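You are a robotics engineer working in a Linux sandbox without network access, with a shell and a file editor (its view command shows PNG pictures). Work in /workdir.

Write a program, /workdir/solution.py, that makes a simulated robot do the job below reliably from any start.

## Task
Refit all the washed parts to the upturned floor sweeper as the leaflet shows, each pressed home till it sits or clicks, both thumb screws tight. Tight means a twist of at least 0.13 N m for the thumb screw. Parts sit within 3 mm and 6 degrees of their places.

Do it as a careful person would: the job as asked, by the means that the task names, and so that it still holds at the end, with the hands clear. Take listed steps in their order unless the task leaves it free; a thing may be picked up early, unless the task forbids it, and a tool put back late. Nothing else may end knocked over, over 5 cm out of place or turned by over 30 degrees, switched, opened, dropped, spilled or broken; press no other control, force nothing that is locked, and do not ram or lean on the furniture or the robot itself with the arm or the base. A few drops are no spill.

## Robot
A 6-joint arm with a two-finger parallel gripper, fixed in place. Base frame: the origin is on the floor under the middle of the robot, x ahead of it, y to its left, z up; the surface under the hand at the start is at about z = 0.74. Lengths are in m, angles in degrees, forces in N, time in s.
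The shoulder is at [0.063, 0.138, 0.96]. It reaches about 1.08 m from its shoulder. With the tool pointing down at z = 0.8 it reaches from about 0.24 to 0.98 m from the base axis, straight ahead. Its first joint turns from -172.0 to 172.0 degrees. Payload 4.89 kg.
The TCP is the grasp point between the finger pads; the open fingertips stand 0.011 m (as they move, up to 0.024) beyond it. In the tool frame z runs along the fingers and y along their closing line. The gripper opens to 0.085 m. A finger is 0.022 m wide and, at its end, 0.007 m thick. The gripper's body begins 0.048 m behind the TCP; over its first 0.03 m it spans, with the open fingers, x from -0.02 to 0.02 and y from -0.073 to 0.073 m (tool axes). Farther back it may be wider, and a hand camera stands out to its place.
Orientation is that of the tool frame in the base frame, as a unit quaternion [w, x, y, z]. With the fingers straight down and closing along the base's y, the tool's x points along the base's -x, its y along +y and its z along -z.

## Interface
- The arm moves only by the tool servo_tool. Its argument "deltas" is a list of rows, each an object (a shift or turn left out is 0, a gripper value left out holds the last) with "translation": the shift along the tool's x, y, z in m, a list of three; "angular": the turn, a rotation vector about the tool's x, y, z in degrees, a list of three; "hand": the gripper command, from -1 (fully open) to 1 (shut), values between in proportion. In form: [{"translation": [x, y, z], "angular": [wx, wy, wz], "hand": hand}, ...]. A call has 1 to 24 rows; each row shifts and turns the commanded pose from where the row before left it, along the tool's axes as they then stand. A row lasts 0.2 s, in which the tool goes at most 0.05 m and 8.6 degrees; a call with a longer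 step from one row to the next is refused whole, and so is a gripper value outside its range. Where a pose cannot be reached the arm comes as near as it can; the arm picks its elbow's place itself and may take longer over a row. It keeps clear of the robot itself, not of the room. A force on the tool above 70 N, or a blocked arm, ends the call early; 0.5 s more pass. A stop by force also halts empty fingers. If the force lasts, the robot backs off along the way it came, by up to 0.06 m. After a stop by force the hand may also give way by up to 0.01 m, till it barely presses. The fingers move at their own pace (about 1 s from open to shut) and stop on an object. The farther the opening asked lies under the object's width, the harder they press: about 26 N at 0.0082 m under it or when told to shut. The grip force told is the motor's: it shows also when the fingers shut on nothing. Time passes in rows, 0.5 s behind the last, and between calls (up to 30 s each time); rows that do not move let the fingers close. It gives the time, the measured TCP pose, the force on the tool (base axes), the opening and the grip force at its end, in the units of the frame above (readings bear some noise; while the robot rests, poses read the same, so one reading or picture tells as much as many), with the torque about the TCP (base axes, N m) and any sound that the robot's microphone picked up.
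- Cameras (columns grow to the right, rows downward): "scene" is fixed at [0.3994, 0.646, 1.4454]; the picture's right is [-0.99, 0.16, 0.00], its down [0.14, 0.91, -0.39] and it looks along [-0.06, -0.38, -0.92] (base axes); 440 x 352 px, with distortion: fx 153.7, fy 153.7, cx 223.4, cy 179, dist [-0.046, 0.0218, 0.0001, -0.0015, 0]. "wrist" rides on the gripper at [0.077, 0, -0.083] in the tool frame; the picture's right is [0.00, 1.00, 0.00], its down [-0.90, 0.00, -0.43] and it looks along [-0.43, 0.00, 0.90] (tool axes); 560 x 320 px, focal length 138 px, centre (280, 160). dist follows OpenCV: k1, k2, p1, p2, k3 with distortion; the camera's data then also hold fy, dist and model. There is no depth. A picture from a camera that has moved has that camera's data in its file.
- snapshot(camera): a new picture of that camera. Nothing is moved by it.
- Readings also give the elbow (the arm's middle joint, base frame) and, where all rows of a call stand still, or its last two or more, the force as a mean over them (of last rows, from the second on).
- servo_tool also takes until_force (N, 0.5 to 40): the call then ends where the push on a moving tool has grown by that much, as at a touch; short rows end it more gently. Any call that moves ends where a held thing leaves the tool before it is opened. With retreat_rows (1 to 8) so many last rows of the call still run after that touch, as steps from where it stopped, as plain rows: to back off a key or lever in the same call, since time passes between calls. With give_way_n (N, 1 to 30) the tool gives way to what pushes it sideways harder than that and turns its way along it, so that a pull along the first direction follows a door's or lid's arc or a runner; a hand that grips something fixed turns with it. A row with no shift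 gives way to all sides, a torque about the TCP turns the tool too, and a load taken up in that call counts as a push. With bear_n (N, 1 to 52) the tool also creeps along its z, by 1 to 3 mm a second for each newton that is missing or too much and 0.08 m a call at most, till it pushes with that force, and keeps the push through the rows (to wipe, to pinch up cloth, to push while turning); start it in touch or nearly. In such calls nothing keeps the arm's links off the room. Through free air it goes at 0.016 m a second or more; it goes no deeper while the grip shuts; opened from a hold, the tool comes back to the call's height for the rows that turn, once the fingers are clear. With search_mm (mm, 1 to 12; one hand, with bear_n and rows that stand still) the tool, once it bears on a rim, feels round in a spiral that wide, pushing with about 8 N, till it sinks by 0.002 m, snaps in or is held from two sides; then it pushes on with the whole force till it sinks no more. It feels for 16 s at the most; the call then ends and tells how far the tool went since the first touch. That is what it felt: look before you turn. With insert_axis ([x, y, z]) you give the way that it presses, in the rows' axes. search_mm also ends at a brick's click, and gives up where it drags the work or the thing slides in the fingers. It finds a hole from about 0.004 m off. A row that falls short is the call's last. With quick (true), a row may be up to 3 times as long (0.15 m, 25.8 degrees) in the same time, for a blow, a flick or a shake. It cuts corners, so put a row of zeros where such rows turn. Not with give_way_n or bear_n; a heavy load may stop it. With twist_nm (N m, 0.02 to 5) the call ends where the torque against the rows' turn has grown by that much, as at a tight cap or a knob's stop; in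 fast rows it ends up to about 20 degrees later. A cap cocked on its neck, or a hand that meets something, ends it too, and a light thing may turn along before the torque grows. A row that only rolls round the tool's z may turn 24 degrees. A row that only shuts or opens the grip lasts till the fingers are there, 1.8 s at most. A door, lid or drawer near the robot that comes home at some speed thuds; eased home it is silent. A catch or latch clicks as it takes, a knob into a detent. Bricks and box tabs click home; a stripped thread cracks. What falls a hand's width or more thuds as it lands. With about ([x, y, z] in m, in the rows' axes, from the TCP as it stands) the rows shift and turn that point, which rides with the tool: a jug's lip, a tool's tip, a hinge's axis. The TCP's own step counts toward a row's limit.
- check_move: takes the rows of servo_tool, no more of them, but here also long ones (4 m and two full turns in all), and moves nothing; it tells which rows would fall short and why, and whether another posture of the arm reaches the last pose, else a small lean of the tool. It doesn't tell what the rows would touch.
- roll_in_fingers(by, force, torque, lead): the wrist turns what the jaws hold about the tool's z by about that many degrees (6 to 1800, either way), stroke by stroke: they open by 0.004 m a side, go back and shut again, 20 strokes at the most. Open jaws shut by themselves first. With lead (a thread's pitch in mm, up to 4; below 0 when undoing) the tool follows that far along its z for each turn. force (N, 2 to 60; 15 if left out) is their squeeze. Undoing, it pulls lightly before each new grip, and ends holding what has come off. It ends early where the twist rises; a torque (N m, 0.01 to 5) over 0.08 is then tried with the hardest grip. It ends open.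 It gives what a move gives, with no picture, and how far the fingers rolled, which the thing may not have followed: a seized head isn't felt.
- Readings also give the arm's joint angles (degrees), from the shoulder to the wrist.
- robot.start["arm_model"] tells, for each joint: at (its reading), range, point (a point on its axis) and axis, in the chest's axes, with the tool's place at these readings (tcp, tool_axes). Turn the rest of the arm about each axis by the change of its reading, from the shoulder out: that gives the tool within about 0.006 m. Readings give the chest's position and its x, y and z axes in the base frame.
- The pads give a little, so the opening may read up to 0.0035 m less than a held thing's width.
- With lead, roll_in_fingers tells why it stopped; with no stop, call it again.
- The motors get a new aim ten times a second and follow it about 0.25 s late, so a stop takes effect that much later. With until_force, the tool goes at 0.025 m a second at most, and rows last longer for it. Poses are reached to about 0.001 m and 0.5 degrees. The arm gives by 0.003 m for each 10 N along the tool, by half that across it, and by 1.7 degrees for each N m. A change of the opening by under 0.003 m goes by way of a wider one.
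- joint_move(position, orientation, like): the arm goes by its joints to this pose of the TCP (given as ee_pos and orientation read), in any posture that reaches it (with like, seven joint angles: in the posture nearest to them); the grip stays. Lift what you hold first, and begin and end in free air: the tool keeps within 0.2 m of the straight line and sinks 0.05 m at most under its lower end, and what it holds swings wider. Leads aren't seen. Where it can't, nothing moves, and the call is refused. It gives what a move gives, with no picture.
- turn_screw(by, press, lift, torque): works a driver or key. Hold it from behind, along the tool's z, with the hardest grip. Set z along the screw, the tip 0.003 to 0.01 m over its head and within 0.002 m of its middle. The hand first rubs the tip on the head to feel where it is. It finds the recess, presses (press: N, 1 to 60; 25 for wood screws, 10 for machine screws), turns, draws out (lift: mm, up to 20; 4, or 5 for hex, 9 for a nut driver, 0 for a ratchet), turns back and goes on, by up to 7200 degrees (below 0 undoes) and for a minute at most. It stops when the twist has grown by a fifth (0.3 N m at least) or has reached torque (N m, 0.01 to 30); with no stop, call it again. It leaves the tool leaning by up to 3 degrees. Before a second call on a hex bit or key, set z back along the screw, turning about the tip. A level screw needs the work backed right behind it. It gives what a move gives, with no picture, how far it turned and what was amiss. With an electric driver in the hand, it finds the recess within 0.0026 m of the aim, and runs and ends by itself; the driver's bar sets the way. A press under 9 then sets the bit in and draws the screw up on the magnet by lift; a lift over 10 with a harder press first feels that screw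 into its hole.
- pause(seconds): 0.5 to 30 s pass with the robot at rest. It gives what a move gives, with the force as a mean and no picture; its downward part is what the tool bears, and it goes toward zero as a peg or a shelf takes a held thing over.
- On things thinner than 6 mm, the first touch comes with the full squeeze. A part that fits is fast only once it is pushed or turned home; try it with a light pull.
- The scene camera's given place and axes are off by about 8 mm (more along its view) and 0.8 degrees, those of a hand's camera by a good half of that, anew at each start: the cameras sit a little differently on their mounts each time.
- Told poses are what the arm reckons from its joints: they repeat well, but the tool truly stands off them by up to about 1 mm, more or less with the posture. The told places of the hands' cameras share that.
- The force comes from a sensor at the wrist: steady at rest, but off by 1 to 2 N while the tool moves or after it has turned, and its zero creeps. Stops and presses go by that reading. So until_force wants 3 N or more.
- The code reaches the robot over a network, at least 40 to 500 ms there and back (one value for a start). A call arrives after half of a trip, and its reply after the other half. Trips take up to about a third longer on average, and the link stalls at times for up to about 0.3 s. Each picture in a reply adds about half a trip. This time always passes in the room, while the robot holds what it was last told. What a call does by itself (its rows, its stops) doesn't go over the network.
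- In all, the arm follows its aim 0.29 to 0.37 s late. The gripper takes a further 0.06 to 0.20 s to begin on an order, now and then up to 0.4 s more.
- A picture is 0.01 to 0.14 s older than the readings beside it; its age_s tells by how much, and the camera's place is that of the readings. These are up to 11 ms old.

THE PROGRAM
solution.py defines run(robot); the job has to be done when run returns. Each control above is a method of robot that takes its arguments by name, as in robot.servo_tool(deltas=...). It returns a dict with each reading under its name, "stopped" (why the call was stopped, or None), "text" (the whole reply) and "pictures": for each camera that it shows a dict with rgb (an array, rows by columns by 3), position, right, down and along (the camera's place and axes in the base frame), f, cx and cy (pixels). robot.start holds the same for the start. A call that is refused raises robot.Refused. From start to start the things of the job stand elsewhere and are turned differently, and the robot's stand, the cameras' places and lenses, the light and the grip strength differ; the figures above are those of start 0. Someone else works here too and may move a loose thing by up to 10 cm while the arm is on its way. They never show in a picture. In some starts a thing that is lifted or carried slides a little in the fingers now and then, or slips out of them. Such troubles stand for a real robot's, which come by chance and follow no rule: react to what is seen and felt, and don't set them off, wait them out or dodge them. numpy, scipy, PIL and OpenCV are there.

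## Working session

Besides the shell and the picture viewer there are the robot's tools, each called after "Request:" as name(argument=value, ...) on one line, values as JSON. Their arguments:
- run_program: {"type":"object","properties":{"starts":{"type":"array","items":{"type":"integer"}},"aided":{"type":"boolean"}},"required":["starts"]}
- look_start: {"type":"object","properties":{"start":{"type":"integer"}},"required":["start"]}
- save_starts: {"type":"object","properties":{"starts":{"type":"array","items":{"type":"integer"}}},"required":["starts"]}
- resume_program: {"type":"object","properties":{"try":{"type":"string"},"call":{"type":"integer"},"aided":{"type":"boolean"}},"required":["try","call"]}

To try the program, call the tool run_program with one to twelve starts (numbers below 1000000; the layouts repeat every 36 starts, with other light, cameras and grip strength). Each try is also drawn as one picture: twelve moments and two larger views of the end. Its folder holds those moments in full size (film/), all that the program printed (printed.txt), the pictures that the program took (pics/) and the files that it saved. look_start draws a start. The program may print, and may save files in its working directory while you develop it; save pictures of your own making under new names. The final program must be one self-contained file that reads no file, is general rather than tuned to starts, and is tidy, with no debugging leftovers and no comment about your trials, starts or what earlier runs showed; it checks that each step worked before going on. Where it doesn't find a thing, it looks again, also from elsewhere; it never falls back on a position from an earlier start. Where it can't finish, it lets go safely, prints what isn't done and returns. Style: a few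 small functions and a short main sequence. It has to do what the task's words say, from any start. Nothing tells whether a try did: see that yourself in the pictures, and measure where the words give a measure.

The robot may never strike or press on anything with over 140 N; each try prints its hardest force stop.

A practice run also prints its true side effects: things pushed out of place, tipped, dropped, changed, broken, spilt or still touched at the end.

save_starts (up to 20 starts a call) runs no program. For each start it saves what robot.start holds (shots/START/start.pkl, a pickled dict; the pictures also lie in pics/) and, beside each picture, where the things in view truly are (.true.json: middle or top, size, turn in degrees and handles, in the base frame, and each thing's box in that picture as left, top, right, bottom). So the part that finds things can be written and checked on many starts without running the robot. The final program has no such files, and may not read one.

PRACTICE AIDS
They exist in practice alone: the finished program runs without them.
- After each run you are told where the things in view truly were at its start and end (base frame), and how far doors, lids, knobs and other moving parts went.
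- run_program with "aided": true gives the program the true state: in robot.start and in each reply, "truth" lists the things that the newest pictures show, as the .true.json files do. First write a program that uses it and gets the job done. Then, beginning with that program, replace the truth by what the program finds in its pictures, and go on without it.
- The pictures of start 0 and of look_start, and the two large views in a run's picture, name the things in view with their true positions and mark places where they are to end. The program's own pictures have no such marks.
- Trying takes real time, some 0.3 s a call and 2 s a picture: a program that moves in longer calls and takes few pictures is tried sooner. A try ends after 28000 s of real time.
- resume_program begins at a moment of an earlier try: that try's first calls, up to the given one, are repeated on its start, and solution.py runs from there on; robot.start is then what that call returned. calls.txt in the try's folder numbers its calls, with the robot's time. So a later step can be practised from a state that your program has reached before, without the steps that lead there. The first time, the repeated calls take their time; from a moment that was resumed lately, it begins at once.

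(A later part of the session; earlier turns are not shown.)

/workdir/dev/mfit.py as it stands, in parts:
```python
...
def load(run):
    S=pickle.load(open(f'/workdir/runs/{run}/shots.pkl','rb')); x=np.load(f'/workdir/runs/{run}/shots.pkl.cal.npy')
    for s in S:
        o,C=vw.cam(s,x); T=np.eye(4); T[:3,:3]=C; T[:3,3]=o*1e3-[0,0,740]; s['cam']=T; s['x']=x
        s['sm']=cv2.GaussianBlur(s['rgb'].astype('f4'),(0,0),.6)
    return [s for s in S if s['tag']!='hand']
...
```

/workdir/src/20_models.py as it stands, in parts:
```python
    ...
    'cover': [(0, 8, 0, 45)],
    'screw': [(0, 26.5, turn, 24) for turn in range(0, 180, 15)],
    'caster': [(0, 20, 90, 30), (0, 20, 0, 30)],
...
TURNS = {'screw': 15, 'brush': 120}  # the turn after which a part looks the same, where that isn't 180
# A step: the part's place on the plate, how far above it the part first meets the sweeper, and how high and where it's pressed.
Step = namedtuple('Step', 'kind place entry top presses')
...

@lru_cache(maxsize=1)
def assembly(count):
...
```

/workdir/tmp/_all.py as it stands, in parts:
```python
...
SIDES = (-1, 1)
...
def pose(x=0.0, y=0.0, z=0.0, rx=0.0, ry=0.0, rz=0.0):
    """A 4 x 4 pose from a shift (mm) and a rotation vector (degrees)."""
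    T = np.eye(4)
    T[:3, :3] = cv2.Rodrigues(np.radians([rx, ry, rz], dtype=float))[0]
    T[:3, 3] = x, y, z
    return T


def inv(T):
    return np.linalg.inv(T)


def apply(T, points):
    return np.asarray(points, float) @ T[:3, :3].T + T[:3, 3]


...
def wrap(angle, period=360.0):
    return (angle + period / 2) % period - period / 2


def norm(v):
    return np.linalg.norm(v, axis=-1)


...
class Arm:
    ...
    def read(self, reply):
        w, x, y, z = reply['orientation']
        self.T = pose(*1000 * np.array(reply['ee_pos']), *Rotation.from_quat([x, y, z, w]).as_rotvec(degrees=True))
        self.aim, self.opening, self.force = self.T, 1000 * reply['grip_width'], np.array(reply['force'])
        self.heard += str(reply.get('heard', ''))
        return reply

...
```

```bash
cd /workdir && ./lg runs/011_start0 | sed -n '/kind=caster/,$p' | grep -vE "^ #[0-9]+ (snap|servo [0-9]+ p)" | cut -c1-200; cat > tmp/q.py <<'E'
from dev.lib import *
seen={}
for f in sorted(glob.glob('runs/011_start0/v*.pkl')):
    d=pickle.load(open(f,'rb'))
    b=[t for t in d['truth'] if 'body' in t['name']]
    if not b: continue
    B=pose(*np.array(b[0]['centre'][:2])*1000,802,rz=b[0]['yaw'])
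    for t in d['truth']:
        p=apply(inv(B),np.array(t['centre'])*1000)
        if norm(p[:2])<150: seen.setdefault((t['name'],int(round(p[0]/30))),[]).append(np.r_[p,wrap(t['yaw']-b[0]['yaw']),np.array(t['foot_top_z'])*1000-802,np.array(t['size'])*1000])
for k,v in seen.items(): print(k,len(v),np.median(v[-15:],0),v[-1][:4])
E
./py tmp/q.py
```

```text
===== Step(kind=caster, place=(0, -121, -14), entry=14, top=42, presses=[0])
grip caster 0.0 [-0. -0. 38.54 0. -0. 90.] [5.19 10.99]
close 1.64 [-0.44 1.38 -0. 0. -0. 0.83]
 #283 servo 10 {until_force: 6} p [261.5 595.4 778.3] F [-0.4 0.2 -0.1] w 40.5 g 0.1 
in hand vs plan [-0.15 0.11 -0.14 -0.01 -0.11 0.02]
loose 0.48 [-0.13 -0.16 0.26 0. 0.09 -0.02]
tight 0.48 [0.01 -0.16 0. 0. 0. -0.02]
track 0.37 [-0.21 -2.71 0. 0. -0. -0.09]
end 1.5
off [-0. 0.04 17.41 0.13 -0.26 0.19]
 #289 servo 9 {until_force: 5} p [306.2 363.3 839.5] F [1.5 1.2 0.6] w 29.9 g 25.8 STOP5 
off [-0.33 1.02 13.31 0.11 -0. 0.3]
 #290 servo 2 {bear_n: 10, search_mm: 3} p [307.1 363.6 828.5] F [0.2 0.3 -0.2] w 29.9 g 26.0 STOP2: it sank and bears again, or is held from two sides {the tool went since the first touch: [0.0005, 0
off [0.08 1.87 2.31 0.11 -0. 0.3]
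 #296 servo 9 {until_force: 20} p [306.6 362.4 856.7] F [-0.9 0.3 1.1] w 0.0 g 15.4 STOP8 
touch 2.82
===== Step(kind=wheel, place=(-118, 16, -28), entry=28, top=58, presses=[0])
grip wheel 0.0 [0. 0. 43.45 -0. -0. -90.] [20. 4.06]
close 1.51 [-0.86 0.15 -0. 0. -0. -0.4]
 TRUTH rel [0.84 -0.04 29.] yaw 0.41 tilt 0 foot -62.0
 #301 servo 9 {until_force: 6} p [633. 369.4 783.4] F [-0.1 -0.7 0.2] w 41.6 g 0.0 
in hand vs plan [0.23 -0.4 0.05 0.14 0.21 0.04]
loose 0.71 [-0.78 -0.2 2.28 -0. 1.04 -0.09]
tight 0.59 [0.03 -0.12 0. -0. 0. -0.04]
 TRUTH rel [0.01 0.41 29.1] yaw -0.2 tilt 0 foot 11.0
track 0.39 [-0.64 0.52 -0. 0. -0. 0.19]
end 15.0
off [-0.05 -0.24 30.81 -0.25 0.07 -0.23]
 #307 servo 9 {until_force: 5} p [322. 543.8 832.2] F [-0.2 0.1 -0.8] w 30.8 g 25.7 
off [0.17 -0.73 14.91 -0.25 0.07 -0.23]
 TRUTH rel [-0.23 -0.16 31.21] yaw -0.32 tilt 0 foot -27.0
 #313 servo 14 {until_force: 20} p [321.8 542.6 857.2] F [-0.6 0.5 2.8] w 0.0 g 15.7 STOP13 {heard: snap}
touch 1.31
===== Step(kind=wheel, place=(118, 16, -28), entry=28, top=58, presses=[0])
grip wheel 64.0 [-4.12 0. 35.33 0. -20. 0.] [17.95 12.01]
close 1.17 [-0.44 0.3 -0. -0. -0. -0.19]
 TRUTH rel [0.77 0.81 29.] yaw 0.92 tilt 0 foot -62.0
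 #318 servo 9 {until_force: 6} p [810.6 416. 774.9] F [-0.1 1.1 0.6] w 84.7 g 0.1 
in hand vs plan [-0.29 -0.17 -0.25 0.13 -0.04 0.03]
loose 0.65 [-2.3 -0.19 1.29 0. -3.5 -0.01]
tight 0.28 [-0.35 0.11 -0. -0. 0. 0.01]
 TRUTH rel [-1.95 0.31 29.88] yaw 0.66 tilt 0 foot 12.0
track 0.26 [0.56 1.37 0. 0. 0. -0.27]
end 10.0
off [0.07 0.02 30.14 0.11 0.02 -0.05]
 #325 servo 12 {until_force: 5} p [484.5 378.4 834.] F [2. -1.5 -2.3] w 75.2 g 25.8 STOP6 
off [1.36 0.45 24.47 0.08 -0.24 0.05]
 #326 servo 2 {bear_n: 10, search_mm: 3} p [492.2 371.3 819.3] F [1.9 0.3 5.8] w 75.2 g 26.6 {the tool went since the first touch: [0.0077, -0.0064, -0.0019]}
off [11.72 1.11 9.76 0.01 -0.09 0.92]
 TRUTH rel [8.94 1.6 31.22] yaw 0.95 tilt 0 foot -27.0
 #332 servo 12 {until_force: 20} p [487.4 374.6 856.8] F [0.3 -0.1 2.1] w 0.0 g 20.9 STOP11 {heard: snap}
touch 0.92
===== Step(kind=brush, place=(-84, -105.5, 0), entry=10, top=16, presses=[0])
grip brush 0.0 [6.67 3.85 28.07 0. -0. 30.] [4. 5.67]
close 1.25 [0.63 -1.07 -0. -0. 0. -0.66]
 TRUTH rel [-5.65 3.92 11.] yaw 60.41 tilt 0 foot -62.0
 #337 servo 10 {until_force: 6} p [754.4 223.2 768.] F [-0.3 0. 0.2] w 31.7 g 0.0 
in hand vs plan [-0.05 0.34 0.02 -0.14 0.08 0.04]
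loose 0.45 [0.89 -0.18 -0.46 0. 2.67 -0.03]
tight 0.39 [-0.09 -0.14 -0. -0. 0. -0.]
 TRUTH rel [-4.86 3.84 10.45] yaw 60.62 tilt 0 foot 22.0
track 0.51 [9.62 0.29 0. 0. 0. 0.08]
end 1.5
off [-0.33 -0.16 13.64 -0.02 0.23 0.25]
 #343 servo 7 {until_force: 5} p [273.5 426.6 832.] F [-3.2 0. 1.4] w 23.5 g 25.6 
off [-0.84 -0.14 2.15 -0.09 0.32 -0.33]
 TRUTH rel [-6.16 3.5 12.21] yaw 61.88 tilt 0 foot 1.0
 #349 servo 9 {until_force: 20} p [266.7 427.8 842.1] F [-1. -0.6 1.9] w 0.0 g 16.9 STOP8 {heard: snap}
touch 0.21
 TRUTH rel [-6.85 2.78 11.21] yaw 61.88 tilt 0 foot 0.0
===== Step(kind=brush, place=(84, -105.5, 0), entry=10, top=16, presses=[0])
grip brush 0.0 [6.67 3.85 28.07 -0. -0. -150.] [4. 10.]
close 1.19 [0.84 -0.54 -0. 0. -0. 1.59]
 TRUTH rel [-0.2 -7.53 11.] yaw -0.52 tilt 0 foot -62.0
 #355 servo 9 {until_force: 6} p [201.9 858.6 767.6] F [0.2 -0.5 -1.2] w 31.9 g 0.1 
in hand vs plan [-0.21 -0.58 -0.38 0.16 -0.2 0.14]
loose 0.15 [0.29 -0.01 0.11 -0. 0.84 -0.]
tight 0.13 [0.01 -0.01 0. -0. 0. -0.]
 TRUTH rel [-0.81 -7.44 10.45] yaw -0.05 tilt 0 foot 24.0
track 0.32 [-1.17 0.64 -0. -0. -0. 0.7]
end 1.5
off [0.61 -0.26 13.94 0.02 0.19 -0.16]
 #361 servo 7 {until_force: 5} p [378.7 303.1 839.5] F [0.8 0. 0.5] w 23.5 g 25.4 STOP5 
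off [0.69 -0.16 10.02 0.03 0.07 -0.16]
 #362 servo 2 {bear_n: 10, search_mm: 3} p [377.1 301.8 829.5] F [-0.3 -0.3 -0.1] w 23.5 g 25.8 STOP2: it sank and bears again, or is held from two sides {the tool went since the first touch: [-0.0017
off [2.56 0.79 0.01 0.26 0.1 -0.05]
 TRUTH rel [1.3 -6.94 11.21] yaw -0.83 tilt 0 foot 0.0
 #368 servo 9 {until_force: 20} p [385.3 309.1 842.2] F [-0.4 0.4 1.1] w 0.0 g 16.0 STOP8 
touch 0.32
 TRUTH rel [1.3 -6.94 11.21] yaw -0.83 tilt 0 foot 0.0
('floor sweeper body', 0) 86 [  0.   0. -26.   0. -62.  10. 300. 300.  72.] [  0.   0. -26.   0.]
('roller bearing', -3) 71 [ -79.48   15.59  -16.   -179.    -30.     -2.     16.     28.     28.  ] [ -79.48   15.59  -16.   -179.  ]
('roller bearing', 3) 68 [ 79.63  16.24 -16.     0.   -30.    -2.    16.    28.    28.  ] [ 79.63  16.24 -16.     0.  ]
('brush roller', 0) 64 [   0.42   16.27  -12.   -180.    -29.      5.    172.     34.     34.  ] [   0.42   16.27  -12.   -180.  ]
('roller guard', 0) 60 [ -0.27  15.55   5.     0.    -8.    18.   192.    72.    26.  ] [-0.27 15.55  5.    0.  ]
('wiper strip', 0) 56 [  -0.39   62.94    6.   -180.     -7.     19.    118.     12.     26.  ] [  -0.39   62.94    6.   -180.  ]
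('battery pack', 0) 49 [  0.37 -61.52  -8.     0.   -26.    11.    68.    37.    37.  ] [  0.37 -61.52  -8.     0.  ]
('pleated filter', -1) 45 [ -26.53  102.08  -10.   -180.    -28.      7.     49.     42.     35.  ] [ -26.53  102.08  -10.   -180.  ]
('pleated filter', 1) 41 [ 26.5 102.3 -10.    0.  -28.    7.   49.   42.   35. ] [ 26.5 102.3 -10.    0. ]
('battery cover', 0) 34 [  1.09 -62.22   7.     0.     0.    15.   148.    45.    15.  ] [  1.09 -62.22   7.     0.  ]
('thumb screw', -2) 29 [-63.98 -61.94   7.    66.    -9.    23.    24.    24.    32.  ] [-63.98 -61.94   7.    66.  ]
('thumb screw', 2) 22 [ 64.02 -61.82   7.   165.    -9.    23.    24.    24.    32.  ] [ 64.02 -61.82   7.   165.  ]
('wheel unit', -4) 13 [-118.38   15.61    2.   -180.    -28.     31.     31.     75.     59.  ] [-118.38   15.61    2.   -180.  ]
('wheel unit', 4) 10 [ 117.81   16.91    2.   -179.    -28.     31.     31.     75.     59.  ] [ 117.81   16.91    2.   -179.  ]
('corner brush', -3) 7 [ -90.13 -103.41   11.   -118.      0.     21.     60.     52.     21.  ] [ -90.13 -103.41   11.   -118.  ]
('corner brush', 3) 3 [  78.16 -101.89   11.   -120.      0.     21.     60.     52.     21.  ] [  78.16 -101.89   11.   -120.  ]
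```

```bash
cd /workdir && python3 - <<'E'
import re
def sub(f,a,b):
    s=open(f).read(); assert a in s,(f,a); open(f,'w').write(s.replace(a,b))
f='src/20_models.py'
s=open(f).read()
i=s.index("# A step: the part's place"); j=s.index("@lru_cache(maxsize=1)")
s=s[:i]+'''CLICKING = ('guard', 'wiper', 'cup', 'lid', 'caster', 'wheel', 'brush')

# A step gives the part's place on the plate; the heights over that place at which the part first meets the sweeper (entry)
# and is safely guided (inside); and how high (top) and where along its length (presses) it is pressed.
Step = namedtuple('Step', 'kind place entry inside top presses')
STEPS = [  # in the leaflet's order
    *[Step('bearing', (s * 79.5, 16, -30), 30, 8, 28.3, [-s * 3.5]) for s in SIDES],
    Step('roller', (0, 16, -12), 29, 9, 16.6, [0]),
    Step('guard', (0, 16, -8), 8, 5, 26, [-82, 82]),
    Step('wiper', (0, 63, -8), 8, 5, 26, [0]),
    Step('cup', (0, 102, -32), 32, 26, 30, [0]),
    Step('battery', (0, -62, -26), 26, 20, 37, [0]),
    *[Step('filter', (s * 26.6, 102, -28), 40, 15, 35, [0]) for s in SIDES],
    Step('lid', (0, 102, 8), 5, 2.8, 13.3, [0]),
    Step('cover', (0, -62, 0), 11, 6, 15, [0]),
    *[Step('screw', (s * 64, -62, -7), 11, 4.5, 32, []) for s in SIDES],
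    Step('caster', (0, -121, -12), 12, 8, 42.8, [0]),
    *[Step('wheel', (s * 118, 16, -28), 28, 22, 59, [0]) for s in SIDES],
    *[Step('brush', (s * 84, -106, 0), 10, 6, 16.2, [0]) for s in SIDES]]


'''+s[j:]
s=s.replace("[(0, 26.5, turn, 24) for turn in range(0, 180, 15)]","[(0, 26.5, turn + 7.5, 24) for turn in range(0, 180, 15)]")
open(f,'w').write(s)
E
cat > tmp/q.py <<'E'
from dev.lib import *
for r in ('011_start0','011_start2'):
  for f in sorted(glob.glob(f'runs/{r}/v*.pkl')):
    d=pickle.load(open(f,'rb'))
    for t in d['truth']:
        if t['name'] in('dust cup lid','front caster') and t['foot_top_z'][0]>.745: print(f,t)
E
./py tmp/q.py | tail -5; grep -h "lid\|caster" shots/*/pics/*.true.json | head -0; python3 - <<'E'
import glob,json
n=0
for f in glob.glob('/workdir/shots/*/pics/*.true.json'):
    d=json.load(open(f)); d=d if isinstance(d,list) else d.get('things',d)
    for t in d:
        if t['name'] in('dust cup lid','front caster') and n<4: print(t); n+=1
E
```

```text
runs/011_start2/v236.pkl {'name': 'dust cup lid', 'centre': [0.47, 0.527, 0.817], 'size': [0.11, 0.05, 0.013], 'yaw': -45.0, 'tilt': 0, 'foot_top_z': [0.81, 0.823]}
runs/011_start2/v241.pkl {'name': 'dust cup lid', 'centre': [0.47, 0.527, 0.817], 'size': [0.11, 0.05, 0.013], 'yaw': -45.0, 'tilt': 0, 'foot_top_z': [0.81, 0.823]}
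runs/011_start2/v243.pkl {'name': 'dust cup lid', 'centre': [0.47, 0.527, 0.817], 'size': [0.11, 0.05, 0.013], 'yaw': -45.0, 'tilt': 0, 'foot_top_z': [0.81, 0.823]}
runs/011_start2/v256.pkl {'name': 'dust cup lid', 'centre': [0.47, 0.527, 0.817], 'size': [0.11, 0.05, 0.013], 'yaw': -45.0, 'tilt': 0, 'foot_top_z': [0.81, 0.823]}
runs/011_start2/v258.pkl {'name': 'dust cup lid', 'centre': [0.47, 0.527, 0.817], 'size': [0.11, 0.05, 0.013], 'yaw': -45.0, 'tilt': 0, 'foot_top_z': [0.81, 0.823]}
{'name': 'front caster', 'centre': [0.126, 0.872, 0.761], 'size': [0.03, 0.03, 0.042], 'yaw': 23.0, 'tilt': 0, 'foot_top_z': [0.74, 0.782], 'box': [358, 161, 372, 174]}
{'name': 'front caster', 'centre': [0.126, 0.872, 0.761], 'size': [0.03, 0.03, 0.042], 'yaw': 23.0, 'tilt': 0, 'foot_top_z': [0.74, 0.782]}
{'name': 'front caster', 'centre': [0.508, 0.635, 0.761], 'size': [0.03, 0.03, 0.042], 'yaw': -138.0, 'tilt': 0, 'foot_top_z': [0.74, 0.782], 'box': [448, 75, 477, 93]}
{'name': 'dust cup lid', 'centre': [0.861, 0.129, 0.746], 'size': [0.11, 0.05, 0.013], 'yaw': 159.0, 'tilt': 0, 'foot_top_z': [0.74, 0.753], 'box': [260, 177, 282, 204]}
```

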